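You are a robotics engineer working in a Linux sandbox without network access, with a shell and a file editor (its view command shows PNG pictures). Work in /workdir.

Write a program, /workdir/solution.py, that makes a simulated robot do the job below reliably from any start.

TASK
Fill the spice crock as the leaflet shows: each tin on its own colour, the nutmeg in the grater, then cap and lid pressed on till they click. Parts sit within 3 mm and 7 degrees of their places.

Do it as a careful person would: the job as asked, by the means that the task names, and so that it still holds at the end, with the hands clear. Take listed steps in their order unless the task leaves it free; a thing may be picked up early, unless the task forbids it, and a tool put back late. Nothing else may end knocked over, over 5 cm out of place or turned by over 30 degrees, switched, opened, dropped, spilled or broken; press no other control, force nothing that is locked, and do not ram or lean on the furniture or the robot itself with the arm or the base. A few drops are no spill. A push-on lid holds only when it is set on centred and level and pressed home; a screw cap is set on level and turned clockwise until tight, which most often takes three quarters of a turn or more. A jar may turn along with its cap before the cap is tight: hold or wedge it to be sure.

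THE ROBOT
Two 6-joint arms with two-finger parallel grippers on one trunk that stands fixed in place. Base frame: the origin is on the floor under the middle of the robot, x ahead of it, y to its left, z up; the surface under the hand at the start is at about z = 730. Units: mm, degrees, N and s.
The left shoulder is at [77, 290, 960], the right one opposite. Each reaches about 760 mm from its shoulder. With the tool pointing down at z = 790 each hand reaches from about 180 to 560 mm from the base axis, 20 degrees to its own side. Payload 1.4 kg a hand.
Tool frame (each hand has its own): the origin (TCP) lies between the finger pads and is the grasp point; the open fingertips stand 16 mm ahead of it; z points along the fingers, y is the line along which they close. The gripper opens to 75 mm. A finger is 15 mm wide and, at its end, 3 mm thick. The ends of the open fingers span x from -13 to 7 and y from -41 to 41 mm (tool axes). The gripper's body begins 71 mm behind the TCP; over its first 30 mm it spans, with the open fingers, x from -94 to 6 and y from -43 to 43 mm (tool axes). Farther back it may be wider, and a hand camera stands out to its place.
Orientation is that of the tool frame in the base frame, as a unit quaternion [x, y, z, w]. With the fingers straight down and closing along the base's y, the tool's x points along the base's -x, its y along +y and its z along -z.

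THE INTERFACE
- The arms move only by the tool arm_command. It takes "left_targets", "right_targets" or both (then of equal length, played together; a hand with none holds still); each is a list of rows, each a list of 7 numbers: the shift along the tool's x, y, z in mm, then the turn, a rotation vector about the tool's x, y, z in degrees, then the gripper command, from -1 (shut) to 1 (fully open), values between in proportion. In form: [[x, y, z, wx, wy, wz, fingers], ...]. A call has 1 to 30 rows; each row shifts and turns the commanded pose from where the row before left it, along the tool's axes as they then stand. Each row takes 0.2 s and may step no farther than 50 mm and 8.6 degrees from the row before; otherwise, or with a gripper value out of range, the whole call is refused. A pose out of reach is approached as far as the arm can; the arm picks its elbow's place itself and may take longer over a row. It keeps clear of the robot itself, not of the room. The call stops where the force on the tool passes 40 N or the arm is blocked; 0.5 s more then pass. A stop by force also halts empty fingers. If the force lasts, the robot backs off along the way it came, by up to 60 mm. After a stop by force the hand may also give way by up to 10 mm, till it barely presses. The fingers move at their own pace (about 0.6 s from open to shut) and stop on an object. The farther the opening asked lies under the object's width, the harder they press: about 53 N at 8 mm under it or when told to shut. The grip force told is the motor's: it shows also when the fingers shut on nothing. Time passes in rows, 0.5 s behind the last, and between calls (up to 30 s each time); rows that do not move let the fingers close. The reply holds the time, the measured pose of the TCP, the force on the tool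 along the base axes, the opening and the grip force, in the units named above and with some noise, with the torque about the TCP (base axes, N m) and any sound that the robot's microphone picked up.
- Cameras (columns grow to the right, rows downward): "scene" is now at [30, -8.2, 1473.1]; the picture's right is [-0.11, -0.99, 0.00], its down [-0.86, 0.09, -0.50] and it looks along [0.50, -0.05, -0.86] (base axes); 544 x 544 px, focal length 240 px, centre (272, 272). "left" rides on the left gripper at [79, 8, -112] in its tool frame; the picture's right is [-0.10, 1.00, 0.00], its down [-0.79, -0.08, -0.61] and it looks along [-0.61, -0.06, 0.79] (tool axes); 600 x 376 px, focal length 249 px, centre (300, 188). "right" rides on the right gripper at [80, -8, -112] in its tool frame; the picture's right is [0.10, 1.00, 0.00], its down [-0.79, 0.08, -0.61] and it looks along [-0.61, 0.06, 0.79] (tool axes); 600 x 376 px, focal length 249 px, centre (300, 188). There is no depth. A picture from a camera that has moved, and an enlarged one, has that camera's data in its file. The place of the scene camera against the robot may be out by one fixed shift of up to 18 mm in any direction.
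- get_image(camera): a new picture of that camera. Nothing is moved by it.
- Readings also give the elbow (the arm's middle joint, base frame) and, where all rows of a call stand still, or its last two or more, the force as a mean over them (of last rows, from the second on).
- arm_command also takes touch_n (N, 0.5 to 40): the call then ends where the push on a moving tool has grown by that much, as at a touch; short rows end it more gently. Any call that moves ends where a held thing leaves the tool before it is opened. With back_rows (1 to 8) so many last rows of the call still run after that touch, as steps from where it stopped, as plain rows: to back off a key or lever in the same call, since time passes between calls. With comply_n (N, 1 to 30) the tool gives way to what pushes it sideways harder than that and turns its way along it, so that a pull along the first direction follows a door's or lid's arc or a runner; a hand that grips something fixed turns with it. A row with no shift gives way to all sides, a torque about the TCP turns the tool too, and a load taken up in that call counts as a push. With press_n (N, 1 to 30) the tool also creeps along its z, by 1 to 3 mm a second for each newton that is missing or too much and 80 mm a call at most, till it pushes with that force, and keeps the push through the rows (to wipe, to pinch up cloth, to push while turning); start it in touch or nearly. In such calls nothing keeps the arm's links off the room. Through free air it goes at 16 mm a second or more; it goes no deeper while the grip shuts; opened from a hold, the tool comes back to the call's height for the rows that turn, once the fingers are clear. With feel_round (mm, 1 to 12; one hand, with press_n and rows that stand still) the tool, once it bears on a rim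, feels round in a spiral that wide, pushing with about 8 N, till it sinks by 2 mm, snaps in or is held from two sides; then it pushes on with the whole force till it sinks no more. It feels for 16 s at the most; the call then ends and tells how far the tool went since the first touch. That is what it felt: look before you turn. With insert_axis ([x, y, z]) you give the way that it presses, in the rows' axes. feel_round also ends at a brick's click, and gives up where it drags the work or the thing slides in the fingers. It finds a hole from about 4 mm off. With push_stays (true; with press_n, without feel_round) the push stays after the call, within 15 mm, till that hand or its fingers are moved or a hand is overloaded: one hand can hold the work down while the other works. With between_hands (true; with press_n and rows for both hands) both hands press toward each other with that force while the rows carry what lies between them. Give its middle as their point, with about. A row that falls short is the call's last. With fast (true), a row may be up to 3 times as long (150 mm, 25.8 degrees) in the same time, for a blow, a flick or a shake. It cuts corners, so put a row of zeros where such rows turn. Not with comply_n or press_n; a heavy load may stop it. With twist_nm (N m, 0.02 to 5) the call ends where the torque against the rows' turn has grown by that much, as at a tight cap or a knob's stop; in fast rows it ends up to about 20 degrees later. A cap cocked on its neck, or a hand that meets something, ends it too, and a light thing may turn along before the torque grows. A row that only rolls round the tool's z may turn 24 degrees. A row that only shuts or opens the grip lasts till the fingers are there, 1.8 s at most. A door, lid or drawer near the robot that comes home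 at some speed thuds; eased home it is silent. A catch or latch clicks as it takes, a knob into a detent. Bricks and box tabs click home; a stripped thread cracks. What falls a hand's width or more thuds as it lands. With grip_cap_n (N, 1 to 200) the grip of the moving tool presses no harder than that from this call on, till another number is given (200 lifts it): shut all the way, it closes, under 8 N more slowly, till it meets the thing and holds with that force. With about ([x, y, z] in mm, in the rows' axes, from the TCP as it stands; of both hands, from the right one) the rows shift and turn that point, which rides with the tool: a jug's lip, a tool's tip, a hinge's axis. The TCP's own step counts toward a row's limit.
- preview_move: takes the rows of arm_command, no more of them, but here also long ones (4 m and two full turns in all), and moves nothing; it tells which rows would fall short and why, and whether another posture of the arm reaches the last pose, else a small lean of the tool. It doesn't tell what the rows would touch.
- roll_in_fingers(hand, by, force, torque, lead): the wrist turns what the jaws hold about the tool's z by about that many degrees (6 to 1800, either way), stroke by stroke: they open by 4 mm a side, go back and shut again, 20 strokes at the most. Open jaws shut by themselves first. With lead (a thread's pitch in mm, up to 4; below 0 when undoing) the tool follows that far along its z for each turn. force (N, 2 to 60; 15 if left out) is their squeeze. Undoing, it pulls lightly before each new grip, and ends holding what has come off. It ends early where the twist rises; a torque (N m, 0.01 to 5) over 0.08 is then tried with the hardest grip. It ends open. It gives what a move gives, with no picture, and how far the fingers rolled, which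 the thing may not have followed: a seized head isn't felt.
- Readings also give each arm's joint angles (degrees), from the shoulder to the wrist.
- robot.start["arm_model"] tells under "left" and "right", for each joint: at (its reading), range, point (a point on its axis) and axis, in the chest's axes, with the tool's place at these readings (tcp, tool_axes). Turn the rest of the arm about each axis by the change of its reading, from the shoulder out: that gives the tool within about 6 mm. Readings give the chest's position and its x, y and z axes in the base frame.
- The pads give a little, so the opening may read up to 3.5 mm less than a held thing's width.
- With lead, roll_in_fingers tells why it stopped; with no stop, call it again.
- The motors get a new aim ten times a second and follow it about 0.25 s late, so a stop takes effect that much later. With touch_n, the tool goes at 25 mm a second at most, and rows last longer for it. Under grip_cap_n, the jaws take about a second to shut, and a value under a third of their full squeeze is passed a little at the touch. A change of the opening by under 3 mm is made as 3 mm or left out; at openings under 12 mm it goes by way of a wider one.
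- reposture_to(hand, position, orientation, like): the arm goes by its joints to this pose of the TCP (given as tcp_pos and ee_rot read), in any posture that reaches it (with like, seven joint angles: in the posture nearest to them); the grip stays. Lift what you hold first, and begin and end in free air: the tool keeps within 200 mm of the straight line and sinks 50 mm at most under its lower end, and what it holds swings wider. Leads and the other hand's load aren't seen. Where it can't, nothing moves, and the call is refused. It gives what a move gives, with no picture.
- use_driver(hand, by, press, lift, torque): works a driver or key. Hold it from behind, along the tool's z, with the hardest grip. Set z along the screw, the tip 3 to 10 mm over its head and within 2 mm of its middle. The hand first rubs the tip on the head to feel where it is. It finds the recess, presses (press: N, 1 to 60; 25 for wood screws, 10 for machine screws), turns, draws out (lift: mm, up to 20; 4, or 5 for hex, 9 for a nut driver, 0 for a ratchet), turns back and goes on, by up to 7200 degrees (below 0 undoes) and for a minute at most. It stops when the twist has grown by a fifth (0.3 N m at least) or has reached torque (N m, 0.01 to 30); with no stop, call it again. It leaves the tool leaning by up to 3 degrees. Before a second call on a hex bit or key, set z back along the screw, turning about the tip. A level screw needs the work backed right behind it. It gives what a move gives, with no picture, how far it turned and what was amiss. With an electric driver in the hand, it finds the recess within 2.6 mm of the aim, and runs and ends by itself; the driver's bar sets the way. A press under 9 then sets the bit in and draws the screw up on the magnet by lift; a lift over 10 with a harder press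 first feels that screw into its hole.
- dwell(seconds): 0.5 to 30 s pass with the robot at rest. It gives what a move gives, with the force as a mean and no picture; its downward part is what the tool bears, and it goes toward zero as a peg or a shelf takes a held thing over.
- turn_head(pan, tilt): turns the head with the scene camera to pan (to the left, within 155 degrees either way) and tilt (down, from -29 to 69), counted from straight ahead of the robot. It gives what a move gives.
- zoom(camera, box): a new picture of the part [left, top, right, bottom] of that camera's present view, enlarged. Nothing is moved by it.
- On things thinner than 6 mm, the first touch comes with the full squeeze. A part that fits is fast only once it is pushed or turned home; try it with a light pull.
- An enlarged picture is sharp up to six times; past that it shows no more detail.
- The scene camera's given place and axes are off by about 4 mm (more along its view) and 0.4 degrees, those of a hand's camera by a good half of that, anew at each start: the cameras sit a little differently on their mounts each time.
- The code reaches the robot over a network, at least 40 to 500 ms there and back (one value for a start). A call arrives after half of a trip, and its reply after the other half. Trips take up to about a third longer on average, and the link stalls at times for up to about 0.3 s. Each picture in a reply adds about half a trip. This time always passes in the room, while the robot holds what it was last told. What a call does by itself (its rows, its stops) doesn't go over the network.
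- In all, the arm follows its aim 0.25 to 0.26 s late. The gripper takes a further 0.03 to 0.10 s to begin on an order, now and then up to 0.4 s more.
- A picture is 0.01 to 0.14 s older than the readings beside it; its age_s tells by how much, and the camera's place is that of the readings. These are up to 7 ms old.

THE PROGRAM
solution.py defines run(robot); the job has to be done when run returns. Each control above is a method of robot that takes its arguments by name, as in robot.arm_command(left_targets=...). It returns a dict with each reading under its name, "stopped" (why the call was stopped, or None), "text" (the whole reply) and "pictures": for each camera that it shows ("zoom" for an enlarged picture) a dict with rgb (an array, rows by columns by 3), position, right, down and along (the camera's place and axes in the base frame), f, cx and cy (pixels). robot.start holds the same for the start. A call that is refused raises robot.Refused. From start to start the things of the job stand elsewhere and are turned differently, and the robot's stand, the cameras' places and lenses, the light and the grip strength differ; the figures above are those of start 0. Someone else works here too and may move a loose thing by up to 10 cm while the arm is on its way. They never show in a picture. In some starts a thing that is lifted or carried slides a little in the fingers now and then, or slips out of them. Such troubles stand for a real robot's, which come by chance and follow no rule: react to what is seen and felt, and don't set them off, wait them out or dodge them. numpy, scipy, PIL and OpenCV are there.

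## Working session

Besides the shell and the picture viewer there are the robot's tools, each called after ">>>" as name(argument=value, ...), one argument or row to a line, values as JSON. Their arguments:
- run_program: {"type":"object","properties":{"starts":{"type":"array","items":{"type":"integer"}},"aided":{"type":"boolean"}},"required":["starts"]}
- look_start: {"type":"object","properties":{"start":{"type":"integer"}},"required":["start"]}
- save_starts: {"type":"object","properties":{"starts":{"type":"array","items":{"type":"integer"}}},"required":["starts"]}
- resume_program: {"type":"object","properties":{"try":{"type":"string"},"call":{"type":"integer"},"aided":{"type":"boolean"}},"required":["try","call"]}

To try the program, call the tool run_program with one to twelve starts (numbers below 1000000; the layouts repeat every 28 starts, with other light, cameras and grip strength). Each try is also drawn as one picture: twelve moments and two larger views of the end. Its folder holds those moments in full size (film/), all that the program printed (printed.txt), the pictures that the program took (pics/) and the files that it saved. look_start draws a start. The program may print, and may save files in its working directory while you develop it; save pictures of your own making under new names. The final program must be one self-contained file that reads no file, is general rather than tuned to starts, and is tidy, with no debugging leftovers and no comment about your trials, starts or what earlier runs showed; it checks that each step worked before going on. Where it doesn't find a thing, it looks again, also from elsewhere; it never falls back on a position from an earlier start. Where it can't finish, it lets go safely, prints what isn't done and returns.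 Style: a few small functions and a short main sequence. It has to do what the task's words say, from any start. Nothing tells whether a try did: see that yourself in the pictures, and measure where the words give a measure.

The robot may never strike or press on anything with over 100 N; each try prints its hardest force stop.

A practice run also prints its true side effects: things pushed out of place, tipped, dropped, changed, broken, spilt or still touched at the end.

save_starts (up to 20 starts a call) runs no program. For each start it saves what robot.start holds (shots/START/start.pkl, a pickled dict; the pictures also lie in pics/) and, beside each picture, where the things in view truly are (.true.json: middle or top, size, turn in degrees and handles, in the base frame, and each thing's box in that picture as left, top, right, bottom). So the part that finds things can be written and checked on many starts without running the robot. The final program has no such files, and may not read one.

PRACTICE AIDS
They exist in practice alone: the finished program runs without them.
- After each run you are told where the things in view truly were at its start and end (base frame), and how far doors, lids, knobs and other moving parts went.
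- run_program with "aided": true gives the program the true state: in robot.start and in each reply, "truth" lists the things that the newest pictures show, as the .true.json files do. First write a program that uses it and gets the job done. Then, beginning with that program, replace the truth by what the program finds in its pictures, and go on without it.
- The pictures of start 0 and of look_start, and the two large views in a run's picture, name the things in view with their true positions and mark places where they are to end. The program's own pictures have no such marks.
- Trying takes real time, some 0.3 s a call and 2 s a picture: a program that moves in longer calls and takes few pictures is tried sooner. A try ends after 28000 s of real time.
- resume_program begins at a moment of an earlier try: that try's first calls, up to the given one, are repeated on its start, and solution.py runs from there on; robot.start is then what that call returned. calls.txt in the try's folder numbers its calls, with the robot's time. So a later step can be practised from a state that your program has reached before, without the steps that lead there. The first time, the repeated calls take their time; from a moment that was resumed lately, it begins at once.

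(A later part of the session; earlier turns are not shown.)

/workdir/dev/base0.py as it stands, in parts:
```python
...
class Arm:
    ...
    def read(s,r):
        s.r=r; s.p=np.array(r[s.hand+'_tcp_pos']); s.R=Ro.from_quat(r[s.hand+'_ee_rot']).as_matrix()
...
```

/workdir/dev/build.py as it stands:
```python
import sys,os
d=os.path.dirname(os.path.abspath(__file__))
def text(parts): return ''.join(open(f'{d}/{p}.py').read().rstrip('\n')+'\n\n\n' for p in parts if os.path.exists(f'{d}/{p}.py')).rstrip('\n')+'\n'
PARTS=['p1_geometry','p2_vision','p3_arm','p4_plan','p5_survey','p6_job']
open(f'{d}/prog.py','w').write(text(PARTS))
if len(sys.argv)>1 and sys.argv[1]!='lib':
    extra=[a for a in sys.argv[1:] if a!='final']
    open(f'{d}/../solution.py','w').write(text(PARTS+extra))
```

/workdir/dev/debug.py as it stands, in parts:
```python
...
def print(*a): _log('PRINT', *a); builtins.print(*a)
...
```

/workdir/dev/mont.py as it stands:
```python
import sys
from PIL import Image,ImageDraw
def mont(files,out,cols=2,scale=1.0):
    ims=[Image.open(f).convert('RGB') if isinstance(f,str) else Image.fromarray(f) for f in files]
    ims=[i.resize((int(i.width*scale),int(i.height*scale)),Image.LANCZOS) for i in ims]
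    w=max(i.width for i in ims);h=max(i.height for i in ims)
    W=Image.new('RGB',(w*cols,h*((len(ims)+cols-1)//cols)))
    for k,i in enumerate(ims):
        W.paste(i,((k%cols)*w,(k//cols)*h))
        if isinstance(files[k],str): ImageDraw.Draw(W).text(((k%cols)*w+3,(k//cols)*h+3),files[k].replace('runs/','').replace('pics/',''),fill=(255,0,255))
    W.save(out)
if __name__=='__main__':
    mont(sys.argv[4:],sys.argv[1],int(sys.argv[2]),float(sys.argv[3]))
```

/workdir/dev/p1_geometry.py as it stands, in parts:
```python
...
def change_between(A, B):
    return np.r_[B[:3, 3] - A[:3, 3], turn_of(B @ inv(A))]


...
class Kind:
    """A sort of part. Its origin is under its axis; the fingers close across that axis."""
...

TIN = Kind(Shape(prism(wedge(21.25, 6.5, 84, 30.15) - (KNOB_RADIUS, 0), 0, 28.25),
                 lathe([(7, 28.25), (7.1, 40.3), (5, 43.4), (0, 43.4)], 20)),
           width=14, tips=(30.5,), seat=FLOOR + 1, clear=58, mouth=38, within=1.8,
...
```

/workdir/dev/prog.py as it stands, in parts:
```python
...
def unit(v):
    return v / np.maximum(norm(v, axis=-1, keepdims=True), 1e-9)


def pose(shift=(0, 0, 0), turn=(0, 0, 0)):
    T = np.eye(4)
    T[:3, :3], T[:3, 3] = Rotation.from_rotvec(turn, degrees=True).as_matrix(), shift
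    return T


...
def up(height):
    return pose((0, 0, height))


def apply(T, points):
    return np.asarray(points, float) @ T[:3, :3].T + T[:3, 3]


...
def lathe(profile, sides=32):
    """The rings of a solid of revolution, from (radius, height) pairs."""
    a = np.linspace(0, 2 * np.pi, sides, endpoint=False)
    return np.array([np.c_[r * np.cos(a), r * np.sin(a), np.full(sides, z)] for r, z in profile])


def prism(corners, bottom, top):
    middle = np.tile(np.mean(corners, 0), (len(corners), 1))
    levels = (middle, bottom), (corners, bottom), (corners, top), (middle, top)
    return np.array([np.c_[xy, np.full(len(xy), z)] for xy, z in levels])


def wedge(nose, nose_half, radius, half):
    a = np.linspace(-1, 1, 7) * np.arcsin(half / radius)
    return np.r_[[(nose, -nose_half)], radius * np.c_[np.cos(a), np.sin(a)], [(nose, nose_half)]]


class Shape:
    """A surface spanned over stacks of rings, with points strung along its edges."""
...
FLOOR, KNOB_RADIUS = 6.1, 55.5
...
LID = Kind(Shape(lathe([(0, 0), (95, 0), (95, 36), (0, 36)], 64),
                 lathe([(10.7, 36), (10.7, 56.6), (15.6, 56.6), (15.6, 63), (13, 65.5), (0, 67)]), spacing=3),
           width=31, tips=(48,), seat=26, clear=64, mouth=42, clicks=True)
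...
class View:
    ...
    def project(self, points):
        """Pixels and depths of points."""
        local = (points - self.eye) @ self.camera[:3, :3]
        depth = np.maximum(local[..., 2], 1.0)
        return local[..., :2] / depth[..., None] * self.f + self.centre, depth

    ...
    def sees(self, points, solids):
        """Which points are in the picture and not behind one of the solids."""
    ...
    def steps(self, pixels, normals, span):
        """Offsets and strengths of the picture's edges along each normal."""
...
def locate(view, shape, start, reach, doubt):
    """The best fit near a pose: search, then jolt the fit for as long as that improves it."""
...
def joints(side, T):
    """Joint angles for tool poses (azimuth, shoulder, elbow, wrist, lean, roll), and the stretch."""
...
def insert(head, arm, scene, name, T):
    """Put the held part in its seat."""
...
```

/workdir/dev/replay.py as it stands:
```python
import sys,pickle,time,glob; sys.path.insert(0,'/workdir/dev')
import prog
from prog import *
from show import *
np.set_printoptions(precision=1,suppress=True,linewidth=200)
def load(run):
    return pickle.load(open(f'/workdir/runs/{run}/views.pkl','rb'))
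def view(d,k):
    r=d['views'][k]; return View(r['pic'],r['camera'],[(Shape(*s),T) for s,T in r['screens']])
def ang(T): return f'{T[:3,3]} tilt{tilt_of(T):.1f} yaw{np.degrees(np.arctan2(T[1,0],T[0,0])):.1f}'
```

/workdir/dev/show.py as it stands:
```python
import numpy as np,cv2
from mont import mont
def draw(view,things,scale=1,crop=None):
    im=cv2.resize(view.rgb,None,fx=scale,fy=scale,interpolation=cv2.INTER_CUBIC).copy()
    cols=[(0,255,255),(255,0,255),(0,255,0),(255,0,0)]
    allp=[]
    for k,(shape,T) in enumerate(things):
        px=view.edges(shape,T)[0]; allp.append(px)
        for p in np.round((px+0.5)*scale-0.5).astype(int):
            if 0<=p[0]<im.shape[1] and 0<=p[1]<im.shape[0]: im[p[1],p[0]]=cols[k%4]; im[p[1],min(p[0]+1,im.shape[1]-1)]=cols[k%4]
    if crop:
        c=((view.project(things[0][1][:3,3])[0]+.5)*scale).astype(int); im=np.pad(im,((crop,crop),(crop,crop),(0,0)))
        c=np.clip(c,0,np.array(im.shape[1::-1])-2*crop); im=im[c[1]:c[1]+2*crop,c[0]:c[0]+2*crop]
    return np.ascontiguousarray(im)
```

>>> run_program(
  starts=[0,2,14,3],
  aided=true,
)

```text
start 0: the program ran to its end; ended at 746 s after 365 calls; force stops 0; side effects: none; picture: runs/018_start0/film.png
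truly, at the start (base frame, mm): round spice crock middle [473.0, -10.0, 759.0], turned -90.0 degrees; paprika wedge tin middle [325.0, -212.0, 752.0], turned 14.0 degrees; ginger wedge tin middle [527.0, -345.0, 764.0], turned -150.0 degrees; bay wedge tin middle [411.0, -311.0, 764.0], turned 91.0 degrees; turmeric wedge tin middle [528.0, -169.0, 764.0], turned 170.0 degrees; sumac wedge tin middle [395.0, -463.0, 764.0], turned 32.0 degrees; mace wedge tin middle [526.0, -263.0, 764.0], turned 135.0 degrees; juniper wedge tin middle [574.0, -437.0, 764.0], turned -90.0 degrees; cloves wedge tin middle [422.0, -207.0, 764.0], turned 140.0 degrees; nutmeg grater middle [537.0, 437.0, 763.0], turned 24.0 degrees; whole nutmeg middle [534.0, 389.0, 752.0], turned -67.0 degrees; grater cap middle [396.0, 386.0, 749.0], turned -45.0 degrees; spice crock lid middle [477.0, 212.0, 775.0], turned -90.0 degrees; grey work board middle [477.0, -10.0, 738.0], turned -90.0 degrees
truly, at the end (base frame, mm): round spice crock middle [473.0, -10.0, 759.0], turned -90.0 degrees; paprika wedge tin middle [473.0, -62.0, 772.0], turned -91.0 degrees; ginger wedge tin middle [510.0, -46.0, 772.0], turned -45.0 degrees; bay wedge tin middle [527.0, -9.0, 772.0], turned -1.0 degrees; turmeric wedge tin middle [512.0, 28.0, 772.0], turned 45.0 degrees; mace wedge tin middle [436.0, 29.0, 772.0], turned 135.0 degrees; juniper wedge tin middle [420.0, -9.0, 772.0], turned -180.0 degrees; cloves wedge tin middle [436.0, -47.0, 772.0], turned -135.0 degrees; nutmeg grater middle [474.0, -10.0, 771.0], turned -26.0 degrees; whole nutmeg middle [472.0, -10.0, 764.0], turned -98.0 degrees; grater cap middle [474.0, -10.0, 789.0], turned -113.0 degrees; spice crock lid middle [473.0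, -10.0, 803.0], turned -134.0 degrees
Looking again: the turmeric is not where it was.
The crock is filled and closed.

start 2: the program ran to its end; ended at 850 s after 375 calls; force stops 0; side effects: none; picture: runs/018_start2/film.png
truly, at the start (base frame, mm): round spice crock middle [473.0, -10.0, 759.0], turned -90.0 degrees; paprika wedge tin middle [328.0, -283.0, 752.0], turned 170.0 degrees; ginger wedge tin middle [527.0, -345.0, 764.0], turned -150.0 degrees; bay wedge tin middle [429.0, -351.0, 764.0], turned 150.0 degrees; turmeric wedge tin middle [528.0, -169.0, 764.0], turned 170.0 degrees; sumac wedge tin middle [406.0, -492.0, 762.0], turned -154.0 degrees; mace wedge tin middle [526.0, -263.0, 764.0], turned 135.0 degrees; juniper wedge tin middle [571.0, -505.0, 757.0], turned 161.0 degrees; cloves wedge tin middle [423.0, -240.0, 764.0], turned -45.0 degrees; nutmeg grater middle [541.0, 427.0, 763.0], turned 1.0 degrees; whole nutmeg middle [454.0, 369.0, 752.0], turned 11.0 degrees; grater cap middle [591.0, 369.0, 745.0], turned -30.0 degrees; spice crock lid middle [477.0, 212.0, 775.0], turned -90.0 degrees; grey work board middle [477.0, -10.0, 738.0], turned -90.0 degrees
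truly, at the end (base frame, mm): round spice crock middle [473.0, -9.0, 759.0], turned -90.0 degrees; paprika wedge tin middle [473.0, -61.0, 772.0], turned -90.0 degrees; ginger wedge tin middle [510.0, -46.0, 772.0], turned -45.0 degrees; bay wedge tin middle [526.0, -9.0, 772.0], turned 0.0 degrees; turmeric wedge tin middle [511.0, 29.0, 772.0], turned 46.0 degrees; mace wedge tin middle [436.0, 29.0, 772.0], turned 135.0 degrees; cloves wedge tin middle [436.0, -46.0, 772.0], turned -135.0 degrees; nutmeg grater middle [473.0, -10.0, 771.0], turned -47.0 degrees; whole nutmeg middle [474.0, -11.0, 764.0], turned -26.0 degrees; spice crock lid middle [473.0, -9.0, 803.0], turned -135.0 degrees
The crock is filled and closed.

start 14: the program ran to its end; ended at 913 s after 427 calls; force stops 1, the hardest at 40 N; side effects: none; picture: runs/018_start14/film.png
truly, at the start (base frame, mm): round spice crock middle [524.0, 52.0, 759.0], turned -90.0 degrees; paprika wedge tin middle [363.0, -185.0, 752.0], turned -77.0 degrees; ginger wedge tin middle [575.0, -283.0, 764.0], turned -150.0 degrees; bay wedge tin middle [369.0, -295.0, 748.0], turned -86.0 degrees; turmeric wedge tin middle [576.0, -106.0, 764.0], turned 24.0 degrees; sumac wedge tin middle [451.0, -398.0, 764.0], turned 14.0 degrees; mace wedge tin middle [575.0, -202.0, 764.0], turned 135.0 degrees; juniper wedge tin middle [555.0, -437.0, 759.0], turned 144.0 degrees; cloves wedge tin middle [474.0, -168.0, 764.0], turned -122.0 degrees; nutmeg grater middle [437.0, 506.0, 763.0], turned -169.0 degrees; whole nutmeg middle [429.0, 413.0, 752.0], turned 148.0 degrees; grater cap middle [563.0, 488.0, 749.0], turned -78.0 degrees; spice crock lid middle [530.0, 274.0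, 775.0], turned -90.0 degrees; grey work board middle [528.0, 52.0, 738.0], turned -90.0 degrees
truly, at the end (base frame, mm): round spice crock middle [525.0, 52.0, 759.0], turned -90.0 degrees; paprika wedge tin middle [525.0, 0.0, 772.0], turned -90.0 degrees; ginger wedge tin middle [561.0, 16.0, 772.0], turned -45.0 degrees; bay wedge tin middle [579.0, 53.0, 772.0], turned 0.0 degrees; turmeric wedge tin middle [564.0, 90.0, 772.0], turned 44.0 degrees; mace wedge tin middle [488.0, 91.0, 772.0], turned 135.0 degrees; cloves wedge tin middle [488.0, 16.0, 772.0], turned -135.0 degrees; nutmeg grater middle [525.0, 53.0, 771.0], turned 119.0 degrees; whole nutmeg middle [523.0, 53.0, 764.0], turned 55.0 degrees; grater cap middle [525.0, 53.0, 789.0], turned -159.0 degrees; spice crock lid middle [525.0, 52.0, 803.0], turned -147.0 degrees
Looking again: the bay is not where it was.
Looking again: the right arm falls short.
Looking again: the right arm falls short.
The crock is filled and closed.

start 3: the program ran to its end; ended at 854 s after 385 calls; force stops 0; side effects: none; picture: runs/018_start3/film.png
truly, at the start (base frame, mm): round spice crock middle [480.0, -16.0, 759.0], turned -90.0 degrees; paprika wedge tin middle [429.0, -183.0, 764.0], turned 42.0 degrees; ginger wedge tin middle [536.0, -351.0, 764.0], turned -150.0 degrees; bay wedge tin middle [438.0, -358.0, 764.0], turned 150.0 degrees; turmeric wedge tin middle [536.0, -175.0, 764.0], turned 170.0 degrees; sumac wedge tin middle [408.0, -444.0, 764.0], turned -179.0 degrees; mace wedge tin middle [534.0, -269.0, 764.0], turned 135.0 degrees; juniper wedge tin middle [514.0, -476.0, 764.0], turned 21.0 degrees; cloves wedge tin middle [311.0, -324.0, 752.0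], turned 27.0 degrees; nutmeg grater middle [507.0, 395.0, 763.0], turned -97.0 degrees; whole nutmeg middle [559.0, 399.0, 752.0], turned 117.0 degrees; grater cap middle [434.0, 432.0, 749.0], turned -103.0 degrees; spice crock lid middle [482.0, 206.0, 775.0], turned -90.0 degrees
truly, at the end (base frame, mm): round spice crock middle [480.0, -16.0, 759.0], turned -90.0 degrees; paprika wedge tin middle [479.0, -70.0, 772.0], turned -90.0 degrees; turmeric wedge tin middle [519.0, 21.0, 772.0], turned 45.0 degrees; nutmeg grater middle [481.0, -16.0, 771.0], turned -143.0 degrees; whole nutmeg middle [480.0, -15.0, 764.0], turned 81.0 degrees; grater cap middle [481.0, -16.0, 789.0], turned -169.0 degrees; spice crock lid middle [480.0, -16.0, 803.0], turned -124.0 degrees
The crock is filled and closed.
```

```bash
cd /workdir; for s in 0 2 14 3; do echo "== $s"; grep -h "END\|stays_in\|MOVED\|TROUBLE\|PRINT" runs/018_start$s/log.txt | cut -c1-150 | tr '\n' ';' | sed 's/stays_in -> //g; s/  */ /g'; echo; done; grep -h -A22 "insert left cap" runs/018_start2/log.txt | cut -c1-170;  grep -h -A26 "insert left lid" runs/018_start2/log.txt | cut -c1-170
```

```text
== 0
grater True true [1. 0.] z771.0 t0;nutmeg True true [-2. 1.] z764.0 t11;cap True true [1. 0.] z789.0 t0; TROUBLE the turmeric is not where it was;PRINT Looking again: the turmeric is not where it was.;turmeric True true r54.5 z772.0 t0;bay True true r54.0 z772.0 t0;ginger True true r51.6 z772.0 t0;paprika True true r52.0 z772.0 t0;cloves True true r52.3 z772.0 t0;juniper True true r53.0 z772.0 t0;mace True true r53.8 z772.0 t0;sumac True true r54.0 z772.0 t0;lid True true [0. 0.] z803.0 t0;PRINT The crock is filled and closed.;END ['grater', 'nutmeg', 'cap', 'turmeric', 'bay', 'ginger', 'paprika',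 'cloves', 'juniper', 'mace', 'sumac', 'lid'];END 743.0 real 1426.4470093250275 cpu 142.919230749;
== 2
grater True true [1. 0.] z771.0 t0;nutmeg True true [0. 2.] z764.0 t36;cap True true [1. 1.] z789.0 t0;turmeric True true r54.5 z772.0 t0; MOVED nutmeg [475.0, -8.0, 764.0] [471.0, -8.0, 764.0] 41;bay True true r53.0 z772.0 t0;ginger True true r51.6 z772.0 t0;paprika True true r51.0 z772.0 t0;cloves True true r51.6 z772.0 t0;juniper True true r53.0 z772.0 t0;mace True true r53.0 z772.0 t0; MOVED cap [472.0, -9.0, 789.0] [473.0, -6.0, 790.0] 7; MOVED nutmeg [473.0, -7.0, 765.0] [475.0, -12.0, 764.0] 13; MOVED cap [473.0, -6.0, 790.0] [473.0, -10.0, 789.0] 0;sumac True true r54.0 z772.0 t0;lid True true [0. 0.] z803.0 t0;PRINT The crock is filled and closed.;END ['grater', 'nutmeg', 'cap', 'turmeric', 'bay', 'ginger', 'paprika', 'cloves', 'juniper', 'mace', 'sumac', 'lid'];END 847.5 real 1679.7809386253357 cpu 202.055286438;
== 14
grater True true [1. 0.] z771.0 t0; MOVED lid [530.0, 274.0, 775.0] [545.0, 317.0, 775.0] 0;nutmeg True true [1. 0.] z764.0 t66;cap True true [1. 0.] z789.0 t0;turmeric True true r53.8 z772.0 t0; TROUBLE the bay is not where it was;PRINT Looking again: the bay is not where it was.;PRINT Looking again: the right arm falls short.;PRINT Looking again: the right arm falls short.;bay True true r54.0 z772.0 t0;ginger True true r50.9 z772.0 t0;paprika True true r52.0 z772.0 t0;cloves True true r51.6 z772.0 t0;juniper True true r54.0 z772.0 t0;mace True true r53.8 z772.0 t0;sumac True true r55.0 z772.0 t0;lid True true [0. 0.] z803.0 t0;PRINT The crock is filled and closed.;END ['grater', 'nutmeg', 'cap', 'turmeric', 'bay', 'ginger', 'paprika', 'cloves', 'juniper', 'mace', 'sumac', 'lid'];END 910.3 real 1753.5589668750763 cpu 187.858286245;
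== 3
grater True true [ 1. -1.] z771.0 t0;nutmeg True true [0. 1.] z764.0 t42;cap True true [1. 1.] z789.0 t0;turmeric True true r54.5 z772.0 t0;bay True true r54.0 z772.0 t0;ginger True true r51.6 z772.0 t0;paprika True true r54.0 z772.0 t0;cloves True true r52.3 z772.0 t0;juniper True true r52.0 z772.0 t0;mace True true r52.3 z772.0 t0;sumac True true r54.0 z772.0 t0;lid True true [0. 0.] z803.0 t0;PRINT The crock is filled and closed.;END ['grater', 'nutmeg', 'cap', 'turmeric', 'bay', 'ginger', 'paprika', 'cloves', 'juniper', 'mace', 'sumac', 'lid'];END 851.8 real 1617.2316501140594 cpu 145.348422246;
[808 #357] insert left lid
  v149 lid 0.45 [481.2   0.8 803.7] tilt1.9 yaw-44.0 moved [ 2.4  2.5 -4.8  0.7  0.6  1. ]
  v150 lid 0.46 [482.4   0.2 804.5] tilt0.5 yaw-44.3 moved [-0.3  0.2  0.  -0.1  0.  -0.5]
  v151 lid 0.46 [484.2  -2.  808.4] tilt0.3 yaw-43.3 moved [-0.1 -0.2  0.1  0.1  0.   1.1]
  line_up -> [ 0.5 -1.2 40.  -0.2 -0.6] true [-3. -1.] z850.0 t1
  CMD 367 {'press_n': 6} stopped:  {} F [-8.2, 4.0, 5.8] w 30.7 [475.9, -5.8, 831.2]
  press -> at [ 5.9 -2.2 -7.5  0.1 -1.4] F[-2.   0.5  2.5]
  bend -> at [ 4.2 -2.5 -8.5 -0.1 -1. ] F[-4.2  2.2 11.2]
  CMD 369 {} stopped:  {'heard': 'snap'} F [-3.1, 1.8, 15.1] w 30.7 [473.2, -5.6, 827.9]
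  bend -> at [  2.5  -1.7 -10.9  -0.2  -0.7] F[-3.9  1.6 15.2]
  bend -> at [ 4.7 -1.9 -8.3 -0.  -0.8] F[-2.  -0.4  6.5]
  lower -> True lid [ 4.7 -1.9 -8.3 -0.  -0.8]
v152 crock 0.56 [483.5  -1.5 742.3] tilt0.3 yaw45.0 moved [ 0.9 -0.1 -0.  -0.  -0.   0.5]
v153 crock 0.57 [483.5  -1.4 742.3] tilt0.4 yaw45.1 moved [ 1.1 -0.  -0.   0.  -0.   0.1]
v153 lid 0.53 [485.2  -1.1 763.6] tilt1.5 yaw45.3 moved [ 1.5  0.2 -4.6  0.3  1.1  0.2]
stays_in -> lid True true [0. 0.] z803.0 t0
PRINT The crock is filled and closed.
END ['grater', 'nutmeg', 'cap', 'turmeric', 'bay', 'ginger', 'paprika', 'cloves', 'juniper', 'mace', 'sumac', 'lid']
END 847.5 real 1679.7809386253357 cpu 202.055286438
```

```bash
cd /workdir; awk '/plan -> bay/{f=1} /plan -> ginger/{f=0} f' runs/018_start14/log.txt | grep -v "crock 0\.\|reach ->" | cut -c1-230
```

```text
plan -> bay left lean 85 pick q[-66  17  36  54  -6 109] s491 put [364.1 211.3 760. ] q[-44  59 123  83  29  47] s247 final False
[318 #149] pick left bay
  v67 tin 0.52 [ 403.5 -298.8  742.4] tilt90.1 yaw-85.1 moved [  4.2 -14.  -18.7   5.   -0.1  -0.1]
  v68 tin 0.43 [ 401.8 -299.   752.9] tilt90.7 yaw-86.1 moved [-1.7 -0.2 10.5 -1.7 -0.7 -0.8]
  CMD 159 {'grip_cap_n': 200} stopped: stopped in row 1 (left hand): the force on the tool passed its limit at 40 N (the readings are from after the  {} F [-0.4, 0.2, 1.3] w 19.2 [361.3, -308.3, 759.5]
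  set_fingers -> w 19.2
  v69 tin 0.54 [ 392.7 -297.4  767.6] tilt89.8 yaw-86.7 moved [ 0.2 -0.9 -1.8 -0.9  1.2 -0.8]
[350 #161] set_down left bay
  v70 tin 0.58 [357.8 208.1 787.5] tilt89.1 yaw5.3 moved [ 0.3 -0.1 -0.1  0.  -0.4  0.1]
  CMD 166 {'press_n': 3} stopped:  {} F [-1.1, 0.8, 2.3] w 13.2 [352.9, 160.2, 759.1]
survey -> v73 bay 0.34 [361.1 183.3 769.2] tilt85.7 yaw130.7
plan -> bay left lean 44 pick q[ 13  56 128  74 -42 -94] s226 put [588.3  62.2 760.1] q[-30  38  65  66  20 -20] s436 final True
[374 #174] pick left bay
  v76 tin 0.25 [364.1 174.4 745. ] tilt98.8 yaw-80.6 moved [  2.9  -8.9 -24.2 -12.3  -4.7  -5.3]
  TROUBLE the bay is not where it was
PRINT Looking again: the bay is not where it was.
survey -> v79 bay 0.32 [353.5 208.9 761.1] tilt90.4 yaw15.1
plan -> bay right lean -48 pick q[ 48  30  57  55  40 -42] s454 put [369.9 -59.4 740.8] q[ 56  21  45  -4 -34 -43] s477 final False
[398 #182] pick right bay
  v82 tin 0.74 [349.5 201.3 747.9] tilt87.7 yaw16.4 moved [ -4.   -7.5 -13.2  -1.2  -5.7   0.2]
  v83 tin 0.66 [343.4 205.4 748.6] tilt87.1 yaw15.7 moved [-6.   4.   0.7 -0.5 -0.3 -1. ]
  set_fingers -> w 13.0
  v84 tin 0.74 [348.6 192.6 769. ] tilt86.7 yaw15.7 moved [-1.3  3.1  1.5 -0.4  0.3  0.9]
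[427 #192] set_down right bay
  v85 tin 0.72 [368.9 -56.1 765.5] tilt2.2 yaw44.6 moved [ 0.2  0.2  0.6  0.3 -0.2  0.1]
  CMD 197 {'press_n': 3} stopped:  {} F [-2.4, -6.6, 0.8] w 13.0 [370.0, -50.0, 787.6]
PRINT Looking again: the right arm falls short.
PRINT Looking again: the right arm falls short.
survey -> v88 bay 0.66 [389.2 -47.2 740.9] tilt0.3 yaw44.2
plan -> bay left lean 32 pick q[-54  41  69  42  28 -58] s424 put [588.3  62.2 760.1] q[-25  32  49  48  -4  11] s469 final True
[455 #209] pick left bay
  v91 tin 0.65 [391.2 -47.  741.3] tilt1.9 yaw44.1 moved [ 2.1  0.1  0.3  0.2 -1.6 -0. ]
  v92 tin 0.61 [391.5 -46.9 740.7] tilt2.1 yaw44.4 moved [ 0.2  0.2 -0.6  0.1 -0.2  0.2]
  set_fingers -> w 12.9
  v93 tin 0.67 [390.9 -46.  765.1] tilt2.1 yaw44.6 moved [-1.9  0.7  1.8  0.3  0.3  0.1]
[476 #218] insert left bay
  v94 tin 0.68 [584.   60.5 809.6] tilt1.0 yaw-1.2 moved [ 0.8 -0.5 -0.7  0.3  0.1 -0.1]
  v95 tin 0.70 [588.5  61.5 807.9] tilt0.3 yaw-0.9 moved [ 0.2 -0.1 -0.1 -0.  -0.2  0.3]
  line_up -> [-0.7  0.1 48.4  0.   0.1] true r52.0 z822.0 t1
  CMD 226 {'press_n': 6} stopped:  {} F [-1.2, -0.5, 5.7] w 12.9 [581.2, 54.8, 796.4]
  press -> at [ 2.  -1.5 -1.3 -0.2 -0.4] F[-0.8 -0.2  2.1]
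  lower -> True bay [ 2.  -1.5 -1.3 -0.2 -0.4]
v97 tin 0.66 [589.7  62.9 760.3] tilt0.2 yaw-1.2 moved [ 1.3  0.6  0.1  0.4  0.4 -0.8]
stays_in -> bay True true r54.0 z772.0 t0
survey -> v98 
```

```bash
cd /workdir; R=runs/018_start14; python3 dev/mont.py /tmp/m.png 3 0.85 $R/fits/v067.jpg $R/fits/v068.jpg $R/fits/v069.jpg $R/fits/v070.jpg $R/fits/v076.jpg $R/fits/v082.jpg; sed -n '196,210p' $R/calls.txt | cut -c1-260; ls $R
```

```text
196 439.1 s arm_command
197 441.3 s arm_command
198 442.7 s arm_command
199 444.5 s arm_command
200 445.5 s arm_command
201 446.5 s arm_command
202 447.3 s arm_command
203 448.9 s arm_command
204 454.7 s arm_command
205 454.8 s zoom
206 456.2 s zoom
207 457.3 s zoom
208 457.4 s zoom
209 457.5 s zoom
210 467.8 s arm_command
calls.txt
film
film.png
fits
log.txt
pics
printed.txt
solution.py
views.pkl
```

View /tmp/m.png

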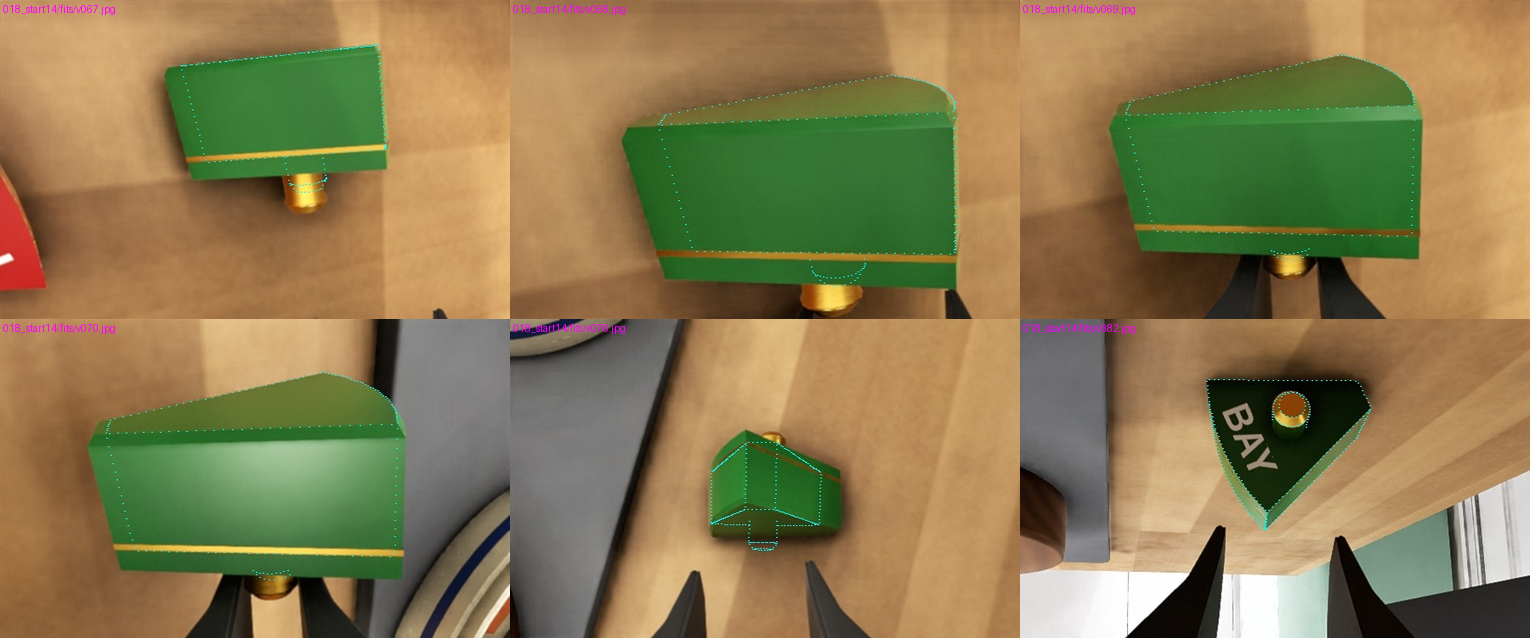

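```bash
cd /workdir; cat > /tmp/a.py <<'EOF'
import sys; sys.path.insert(0,'/workdir/dev')
from replay import *
d=load('018_start14')
vs=[k for k,r in enumerate(d['views']) if any(n=='tin' and s>.6 for n,T,s in r['fits']) and r['screens']]
print(len(vs))
W=wedge(21.25, 6.5, 84, 30.15) - (KNOB_RADIUS, 0)
zs=np.arange(19,29.6,.25); acc=[]
for k in vs[::2]:
    v=view(d,k); T=[T for n,T,s in d['views'][k]['fits'] if n=='tin'][0]
    prof=[]
    for z in zs:
        S=Shape(prism(W,0,z)); i=np.flatnonzero((S.points[:,2]==z)&S.sharp&((((apply(inv(T),v.eye)-S.points)*S.normals).sum(2)>0).all(0)))
        P=apply(T,S.points[i]); ok=v.sees(P,[])
        if ok.sum()<5: prof.append(np.nan); continue
        px=v.project(P[ok])[0].round().astype(int)
        c=v.colours[px[:,1],px[:,0]]; prof.append(np.median(c[:,0]-c[:,2]+c[:,1]-c[:,2]))
    prof=np.array(prof)
    if np.isfinite(prof).all():
        p=abs(prof-np.median(prof)); m=(zs>20)&(zs<26.5); p=p*m
        on=zs[p>p.max()/2]; print(k,on.min(),on.max(),round(p.max(),2),end=' | ')
EOF
python3 /tmp/a.py
```

```text
45
48 21.75 22.75 1.4 | 50 22.0 22.5 1.03 | 57 21.0 23.5 0.66 | 59 22.0 22.75 0.88 | 83 20.25 23.5 0.14 | 85 21.0 25.75 0.05 | 92 21.0 23.25 1.67 | 94 21.0 23.25 1.47 | 101 22.0 22.75 1.99 | 103 22.0 22.5 2.47 | 115 20.75 23.75 0.8 | 117 20.5 24.0 0.52 | 124 21.0 23.75 0.85 | 126 21.25 23.25 1.38 | 128 21.0 23.75 1.48 | 135 21.75 22.75 4.6 | 137 21.5 23.0 3.42 | 144 21.25 23.5 0.44 | 146 21.75 22.75 0.35 | 148 21.25 23.5 0.58 | 155 21.75 22.75 3.82 | 157 21.75 23.0 2.86 | 159 21.75 23.0 2.83 | 
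```

```bash
cd /workdir; python3 - <<'EOF'
p='/workdir/dev/p1_geometry.py'; s=open(p).read()
s=s.replace('''TIN = Kind(Shape(prism(wedge(21.25, 6.5, 84, 30.15) - (KNOB_RADIUS, 0), 0, 28.25),
''','''TIN_OUTLINE = wedge(21.25, 6.5, 84, 30.15) - (KNOB_RADIUS, 0)
TIN = Kind(Shape(prism(TIN_OUTLINE, 0, 28.25), prism(TIN_OUTLINE, 21.6, 23),  # its body and its gold stripe
''')
open(p,'w').write(s)
EOF
python3 dev/build.py lib; cat > /tmp/a.py <<'EOF'
import sys; sys.path.insert(0,'/workdir/dev')
from replay import *
d=load('018_start14'); ims=[]
for k in (67,68,69,70,82):
    v=view(d,k); T0=[T for n,T,s in d['views'][k]['fits'] if n=='tin'][0]
    T,s=locate(v,TIN.shape,T0,10,(10,10,4,8)); print(k,round(s,2),ang(T),change_between(T0,T)); ims.append(draw(v,[(TIN.shape,T)]))
for k in (48,57,92,103,117,146):
    v=view(d,k); T0,s0=[(T,s) for n,T,s in d['views'][k]['fits'] if n=='tin'][0]
    T,s=locate(v,TIN.shape,T0,10,(10,10,4,8)); print(k,round(s0,2),round(s,2),change_between(T0,T))
for k in (64,65,66,73,74,75,79,80,81):
    r=d['views'][k]
    if 'scene' in r:
        T=r['scene'][3]['bay']
        for j in (k,k+1,k+2):
            v=view(d,j)
            if abs(v.project(T[:3,3])[0]-272).max()<240: ims.append(draw(v,[(TIN.shape,T)],4,190)); break
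mont(ims,'/tmp/m.png',4,.7)
EOF
python3 /tmp/a.py
```

```text
67 0.52 [ 400.9 -288.8  761. ] tilt90.1 yaw-85.0 [-2.6  9.9 18.6 -3.7 -0.3  0.1]
68 0.36 [ 398.8 -291.8  764.6] tilt85.4 yaw-89.4 [-2.9  7.1 11.7 -0.7  5.3 -5.2]
69 0.53 [ 393.4 -291.3  777.7] tilt90.4 yaw-85.6 [ 0.7  6.1 10.1 -1.  -0.7  1.3]
70 0.57 [350.8 208.9 797.6] tilt89.6 yaw6.3 [-6.9  0.8 10.2  0.6 -0.8  1.2]
82 0.56 [349.5 201.1 748. ] tilt87.5 yaw16.4 [ 0.  -0.2  0.1 -0.2 -0.1 -0.1]
48 0.77 0.78 [-0. -0.  0. -0.  0.  0.]
57 0.7 0.73 [ 0. -0. -0.  0.  0. -0.]
92 0.61 0.59 [-0.1 -0.   0.  -0.  -0.   0. ]
103 0.65 0.67 [ 0. -0. -0.  0.  0.  0.]
117 0.74 0.67 [-0.1 -0.1  0.1 -0.  -0.  -0. ]
146 0.73 0.7 [ 0. -0.  0. -0. -0.  0.]
```

View /tmp/m.png

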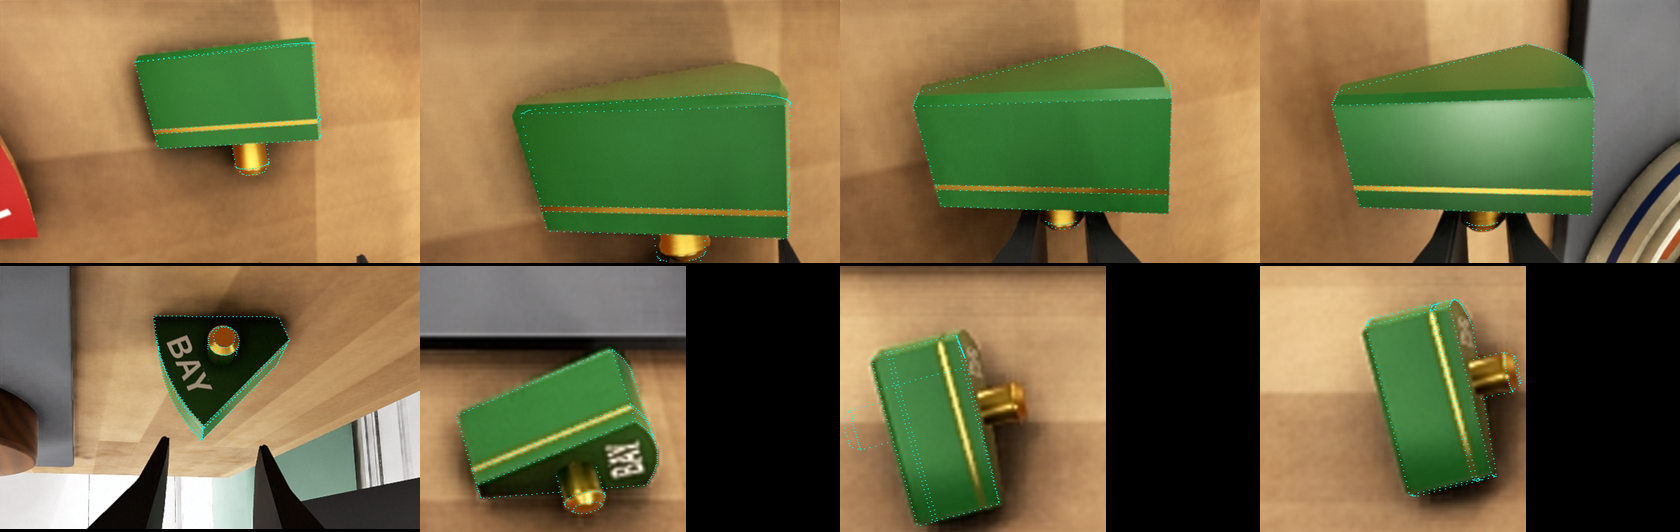

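```bash
cd /workdir; python3 - <<'EOF'
import pickle,sys,numpy as np
sys.path.insert(0,'dev')
from prog import *
s=pickle.load(open('shots/0/start.pkl','rb'))
m=s['arm_model']['right']
print(m.keys() if isinstance(m,dict) else m)
for j in m['joints'] if 'joints' in m else []: print(j)
T=pose(s['right_tcp_pos'],Rotation.from_quat(s['right_ee_rot']).as_rotvec(degrees=True)); print(joints(-1,T), s['right_joint angles'])
EOF
grep -rh "short" runs/01[45]_start14/printed.txt | cut -c1-400 | head -5
for s in 0 2 14 3; do grep -h -A30 "insert .* \(cap\|lid\|grater\)" runs/018_start$s/log.txt | awk '/insert .* (cap|lid|grater)/{f=1;print $5} /lower ->/{if(f)print; f=0} f&&/line_up|press ->|bend|snap|feel/' | cut -c1-110; done
```

```text
dict_keys(['at', 'range', 'point', 'axis', 'slides', 'tcp', 'tool_axes'])
(array([28.95430596, 78.04212768, 81.1371704 ,  3.61656057,  0.23725015,
       28.3824327 ]), np.float64(392.19506670066727)) [28.9, 12.0, 0.0, 94.9, 72.6, 89.7, 28.3]
left hand out of reach, approached as far as the arm can: row 1 (row 1: the arm would meet the robot's body; short by 16.0 mm and 0.0 degrees)
(0, 0, -10) left hand would fall short: row 1 (row 1: the arm would meet the robot's body; short by 10.0 mm and 0.0 degrees; no clear posture reaches the last pose from here; it does with the tool turned by [-8.0, 5.0, -11.0] degrees about the base axes)
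(0, 10, 0) left hand would fall short: row 1 (row 1: the arm would meet the robot's body; short by 10.0 mm and 0.0 degrees; no clear posture reaches the last pose from here; it does with the tool turned by [-8.0, 5.0, -11.0] degrees about the base axes)
(20, 0, -60) left hand would fall short: row 1 (row 1: the arm would meet the robot's body; short by 63.0 mm and 0.0 degrees; another posture of the arm reaches the last pose)
grater
  line_up -> [ 1.2  0.4 35.2 -0.3  0.3] true [0. 1.] z807.0 t2
  press -> at [ 1.2  0.7 -2.9 -0.2  0.7] F[-1.5  1.   3.5]
  lower -> True grater [ 1.2  0.7 -2.9 -0.2  0.7]
cap
  line_up -> [ 0.1  0.5 20.4 -0.9  0.2] true [0. 0.] z809.0 t1
  CMD 95 {'press_n': 6} stopped:  {'heard': 'snap'} F [-4.8, 3.0, 8.1] w 36.7 [468.7, -13.2, 803.8]
  press -> at [ 0.1  0.1 -1.7 -0.7  0.4] F[-2.3  1.6  6. ]
  bend -> at [ 0.2  0.1 -1.7 -0.7  0.4] F[-4.2  2.8  7.9]
  lower -> True cap [ 0.2  0.1 -1.7 -0.7  0.4]
lid
  line_up -> [ 0.1 -0.  37.8  0.  -0.4] true [-2.  1.] z847.0 t1
  press -> at [ 3.2 -2.  -6.7  0.  -0.7] F[-1.7  0.9  2.8]
  bend -> at [ 2.2 -2.4 -7.8 -0.  -0.7] F[-0.8 -0.1 14.2]
  bend -> at [ 2.1 -2.6 -7.8 -0.  -0.7] F[-4.3  2.8 12.1]
  CMD 359 {} stopped:  {'heard': 'snap'} F [-0.2, -1.3, 20.3] w 30.6 [465.6, -11.6, 832.1]
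  bend -> at [ -1.1  -0.6 -11.2   0.2   0.2] F[-1.4  0.9 18.8]
  bend -> at [ 2.3 -2.2 -7.5  0.3 -0.3] F[-8.   6.1  6. ]
  lower -> True lid [ 2.3 -2.2 -7.5  0.3 -0.3]
grater
  line_up -> [-0.5  0.8 32.6 -0.1  0.1] true [0. 1.] z804.0 t2
  press -> at [-0.7 -1.  -0.7 -0.1 -0.3] F[-1.1  0.   3.8]
  lower -> True grater [-0.7 -1.  -0.7 -0.1 -0.3]
cap
  line_up -> [ 0.7 -0.1 19.7 -3.2 -2.9] true [1. 0.] z808.0 t1
  press -> at [ 0.9  1.3  0.9 -3.  -2.7] F[-0.8 -1.4  6. ]
  bend -> at [ 1.   0.7  0.7 -3.  -2.9] F[-0.8 -1.3  8.4]
  CMD 114 {} stopped:  {'heard': 'snap'} F [0.7, 0.1, 15.3] w 36.7 [465.4, -16.1, 795.7]
  bend -> at [ 0.5 -0.7 -1.2 -3.5 -3.3] F[ 0.2  0.  15.3]
  bend -> at [ 0.8  1.1 -0.1 -3.3 -3.2] F[-6.  -5.3  7. ]
  lower -> True cap [ 0.8  1.1 -0.1 -3.3 -3.2]
lid
  line_up -> [ 0.5 -1.2 40.  -0.2 -0.6] true [-3. -1.] z850.0 t1
  press -> at [ 5.9 -2.2 -7.5  0.1 -1.4] F[-2.   0.5  2.5]
  bend -> at [ 4.2 -2.5 -8.5 -0.1 -1. ] F[-4.2  2.2 11.2]
  CMD 369 {} stopped:  {'heard': 'snap'} F [-3.1, 1.8, 15.1] w 30.7 [473.2, -5.6, 827.9]
  bend -> at [  2.5  -1.7 -10.9  -0.2  -0.7] F[-3.9  1.6 15.2]
  bend -> at [ 4.7 -1.9 -8.3 -0.  -0.8] F[-2.  -0.4  6.5]
  lower -> True lid [ 4.7 -1.9 -8.3 -0.  -0.8]
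grater
  line_up -> [ 0.9 -0.  34.8  0.6 -0.7] true [0. 0.] z807.0 t3
  press -> at [ 2.1 -0.2 -1.4  0.6 -1. ] F[-0.9 -0.5  4. ]
  lower -> True grater [ 2.1 -0.2 -1.4  0.6 -1. ]
cap
  line_up -> [-0.6 -0.7 20.9  1.4 -0.6] true [-1. -1.] z810.0 t1
  CMD 92 {'press_n': 6} stopped:  {'heard': 'snap'} F [-3.8, 1.7, 6.5] w 36.4 [526.2, 53.4, 798.2]
  press -> at [ 1.  -0.9  0.1  1.7 -0.9] F[-1.6  0.4  6.3]
  bend -> at [ 0.9 -0.8  0.1  1.7 -0.7] F[-3.6  1.3  6.2]
  lower -> True cap [ 0.9 -0.8  0.1  1.7 -0.7]
lid
  line_up -> [-0.6  0.3 40.2  2.2  0. ] true [-4.  0.] z849.0 t1
  press -> at [ 3.3 -0.9 -4.9  2.3 -0.9] F[-0.5  0.1  2.3]
  bend -> at [ 2.8 -2.  -6.9  2.1 -0.8] F[-1.   1.  11.1]
  CMD 421 {} stopped:  {'heard': 'snap'} F [-0.7, 0.4, 12.6] w 30.8 [525.1, 52.6, 827.7]
  bend -> at [ 1.5 -2.4 -8.5  1.8 -0.8] F[-1.5  1.  13.3]
  bend -> at [ 2.7 -3.  -6.7  1.9 -1. ] F[-2.3  1.7  4.9]
  lower -> True lid [ 2.7 -3.  -6.7  1.9 -1. ]
grater
  line_up -> [-0.4 -0.2 35.6  1.3 -0.2] true [0. 0.] z807.0 t3
  press -> at [-1.3 -3.5 -0.8  1.4 -0.3] F[-1.4  0.9  4.6]
  lower -> True grater [-1.3 -3.5 -0.8  1.4 -0.3]
cap
  line_up -> [-0.9  1.2 18.   1.5 -0.1] true [-1.  1.] z807.0 t1
  press -> at [-0.  -1.3  0.8  1.6 -0.5] F[-1.9  1.2  6. ]
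  CMD 96 {} stopped:  {'heard': 'snap'} F [1.2, -1.2, 10.5] w 36.8 [473.8, -20.0, 805.7]
  bend -> at [-1.6 -1.2 -0.6  1.6 -0.4] F[ 0.9 -1.2 10.7]
  bend -> at [-0.5 -0.7  0.   1.6 -0.4] F[-6.4  3.5  6. ]
  lower -> True cap [-0.5 -0.7  0.   1.6 -0.4]
lid
  line_up -> [ 0.4 -0.  38.7  0.1 -0.3] true [-3.  0.] z849.0 t1
  press -> at [ 3.6 -2.3 -8.   0.4 -0.7] F[-1.6  1.4  2.4]
  bend -> at [ 2.8 -1.1 -9.7  0.4 -0.3] F[-5.1  3.8 11.6]
  CMD 379 {} stopped:  {'heard': 'snap'} F [0.6, -0.7, 16.2] w 30.8 [473.6, -23.0, 833.4]
  bend -> at [  0.2   0.1 -11.9   0.6   0.1] F[ 0.6 -0.4 16.6]
  bend -> at [ 3.8 -0.3 -8.9  0.5 -0.3] F[-6.9  5.1  4.1]
  lower -> True lid [ 3.8 -0.3 -8.9  0.5 -0.3]
```

```bash
cd /workdir; python3 - <<'EOF'
import pickle,sys,numpy as np
sys.path.insert(0,'dev')
from replay import *
s=pickle.load(open('shots/0/start.pkl','rb'))
print(s['arm_model']['right']['range'], s['arm_model']['left']['range'])
d=load('018_start2'); ims=[]
for k in (151,153):
    v=view(d,k); T=[T for n,T,s in d['views'][k]['fits'] if n=='lid'][0]
    if k==153: T=[T for n,T,s in d['views'][k]['fits'] if n=='crock'][-1]@up(26)
    v.screens=[]; ims.append(draw(v,[(LID.shape,T)],2,420))
mont(ims,'/tmp/m.png',2,1)
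EOF
```

```text
[[-148.0, 173.0], [-88.0, 118.0], [0.0, 0.0], [2.0, 175.0], [-88.0, 88.0], [2.0, 178.0], [-118.0, 118.0]] [[-148.0, 173.0], [-88.0, 118.0], [0.0, 0.0], [2.0, 175.0], [-88.0, 88.0], [2.0, 178.0], [-118.0, 118.0]]
```

View /tmp/m.png

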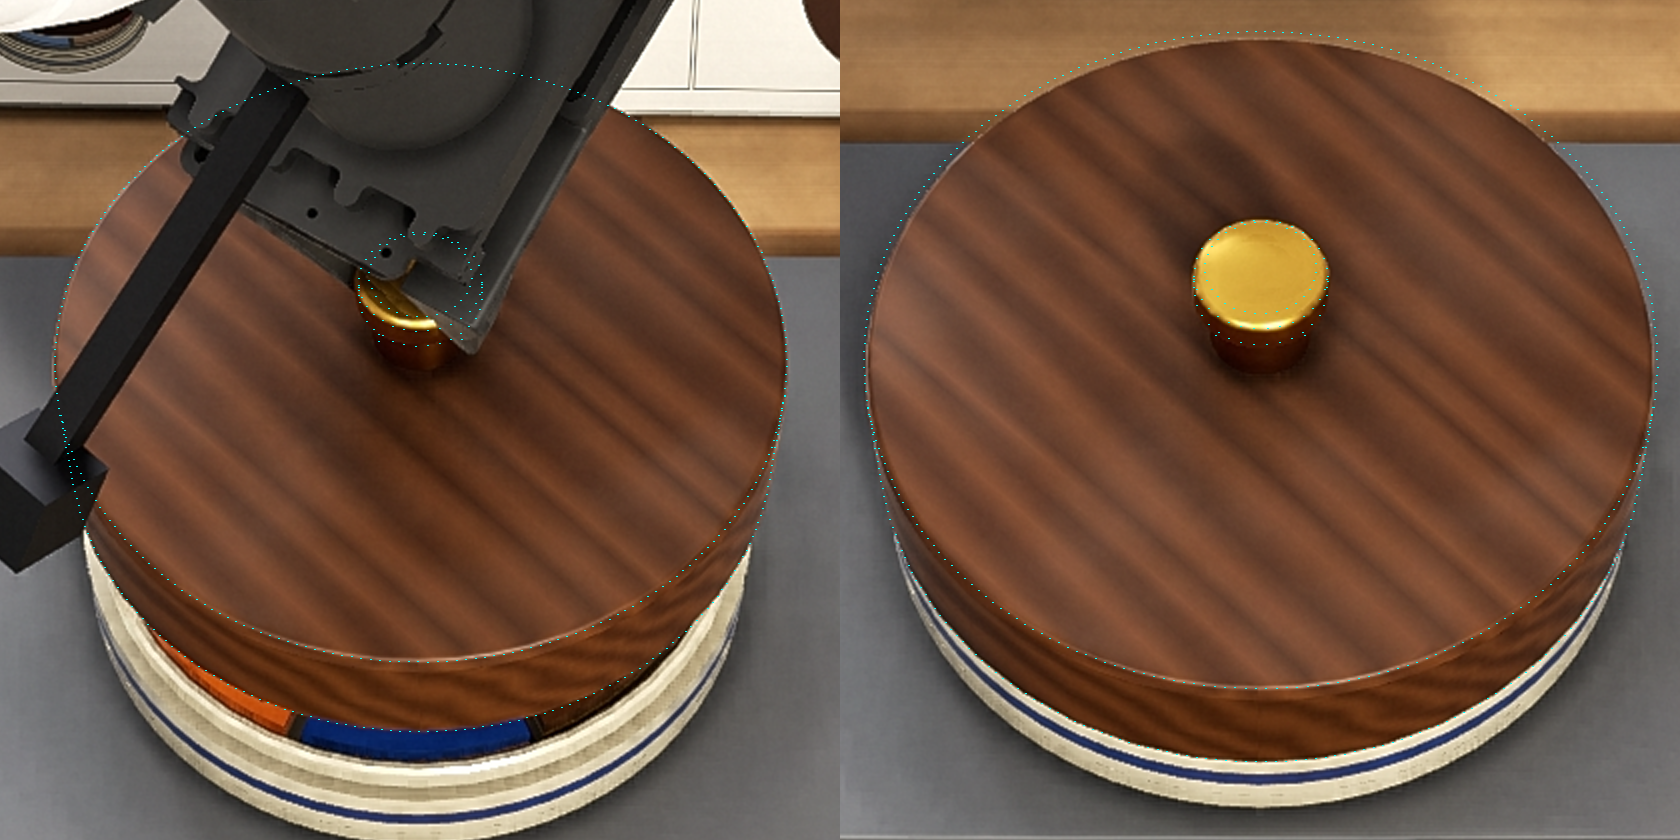

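```bash
cd /workdir; cat > /tmp/a.py <<'EOF'
import sys; sys.path.insert(0,'/workdir/dev')
from replay import *
from scipy.optimize import minimize
data=[]
for run in ('018_start0','018_start2','018_start14','018_start3'):
    d=load(run); V=d['views']
    last=max(k for k,r in enumerate(V) if any(n=='lid' for n,T,s in r['fits']))
    crocks=[T for r in V[:last-2] if not r['screens'] for n,T,s in r['fits'] if n=='crock'][1:14:2]
    C=[T for r in V[:last-2] if not r['screens'] for n,T,s in r['fits'] if n=='crock'][-1]
    v=view(d,last); v.screens=[]; data.append((v,C@up(26)))
def ringscore(r,z,near):
    tot=[]
    for v,T in data:
        S=lathe([(r,z)],200)[0]; P=apply(T,S); m=(S@ (apply(inv(T),v.eye)*(1,1,0))>0.5*r*norm(apply(inv(T),v.eye)[:2]))
        far=(S@ (apply(inv(T),v.eye)*(1,1,0))<-0.5*r*norm(apply(inv(T),v.eye)[:2]))
        sel={'near':m,'far':far,'side':~m&~far}[near]
        px=v.project(P)[0]; al=unit(np.roll(px,-1,0)-np.roll(px,1,0)); n=al[:,::-1]*(-1,1)
        n*=np.sign(((px-px.mean(0))*n).sum(1))[:,None]
        off,st=v.steps(px[sel],n[sel],8)
        scale=norm(T[:3,3]-v.eye)/v.f
        xs=np.arange(-8,8,.1); h=[(st*np.exp(-.5*((off-x)/.4)**2)).sum()/sel.sum() for x in xs]
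        h=np.array(h); pk=[(round(xs[i]*scale,2),round(h[i],2)) for i in range(1,len(h)-1) if h[i]>h[i-1] and h[i]>=h[i+1] and h[i]>.15]
        tot.append([tuple(map(float,p)) for p in pk])
    return tot
for z,w in ((36,'near'),(36,'far'),(36,'side'),(0,'near')):
    print(z,w,ringscore(94.3,z,w))
EOF
python3 /tmp/a.py
```

```text
36 near [[(-1.04, 0.21), (-0.58, 0.22), (0.75, 0.34), (3.28, 0.26)], [(-0.25, 0.26), (1.09, 0.34), (3.43, 0.3)], [(-0.74, 0.18), (0.2, 0.44), (3.25, 0.29)], [(-0.43, 0.17), (0.24, 0.23), (1.22, 0.39), (3.49, 0.19)]]
36 far [[(-2.01, 0.6)], [(-1.89, 0.55)], [(-2.71, 0.58)], [(-2.08, 0.42)]]
36 side [[(-1.78, 0.18), (-0.63, 0.33)], [(-1.29, 0.26), (-0.55, 0.24)], [(-1.76, 0.26), (-0.61, 0.27)], [(-1.1, 0.38)]]
0 near [[(-1.73, 0.24), (0.4, 0.44), (0.69, 0.44), (3.39, 0.49)], [(-1.59, 0.2), (0.65, 0.41), (3.58, 0.43)], [(0.27, 0.51), (3.99, 0.52), (5.28, 0.15)], [(0.61, 0.87), (3.79, 0.49)]]
```

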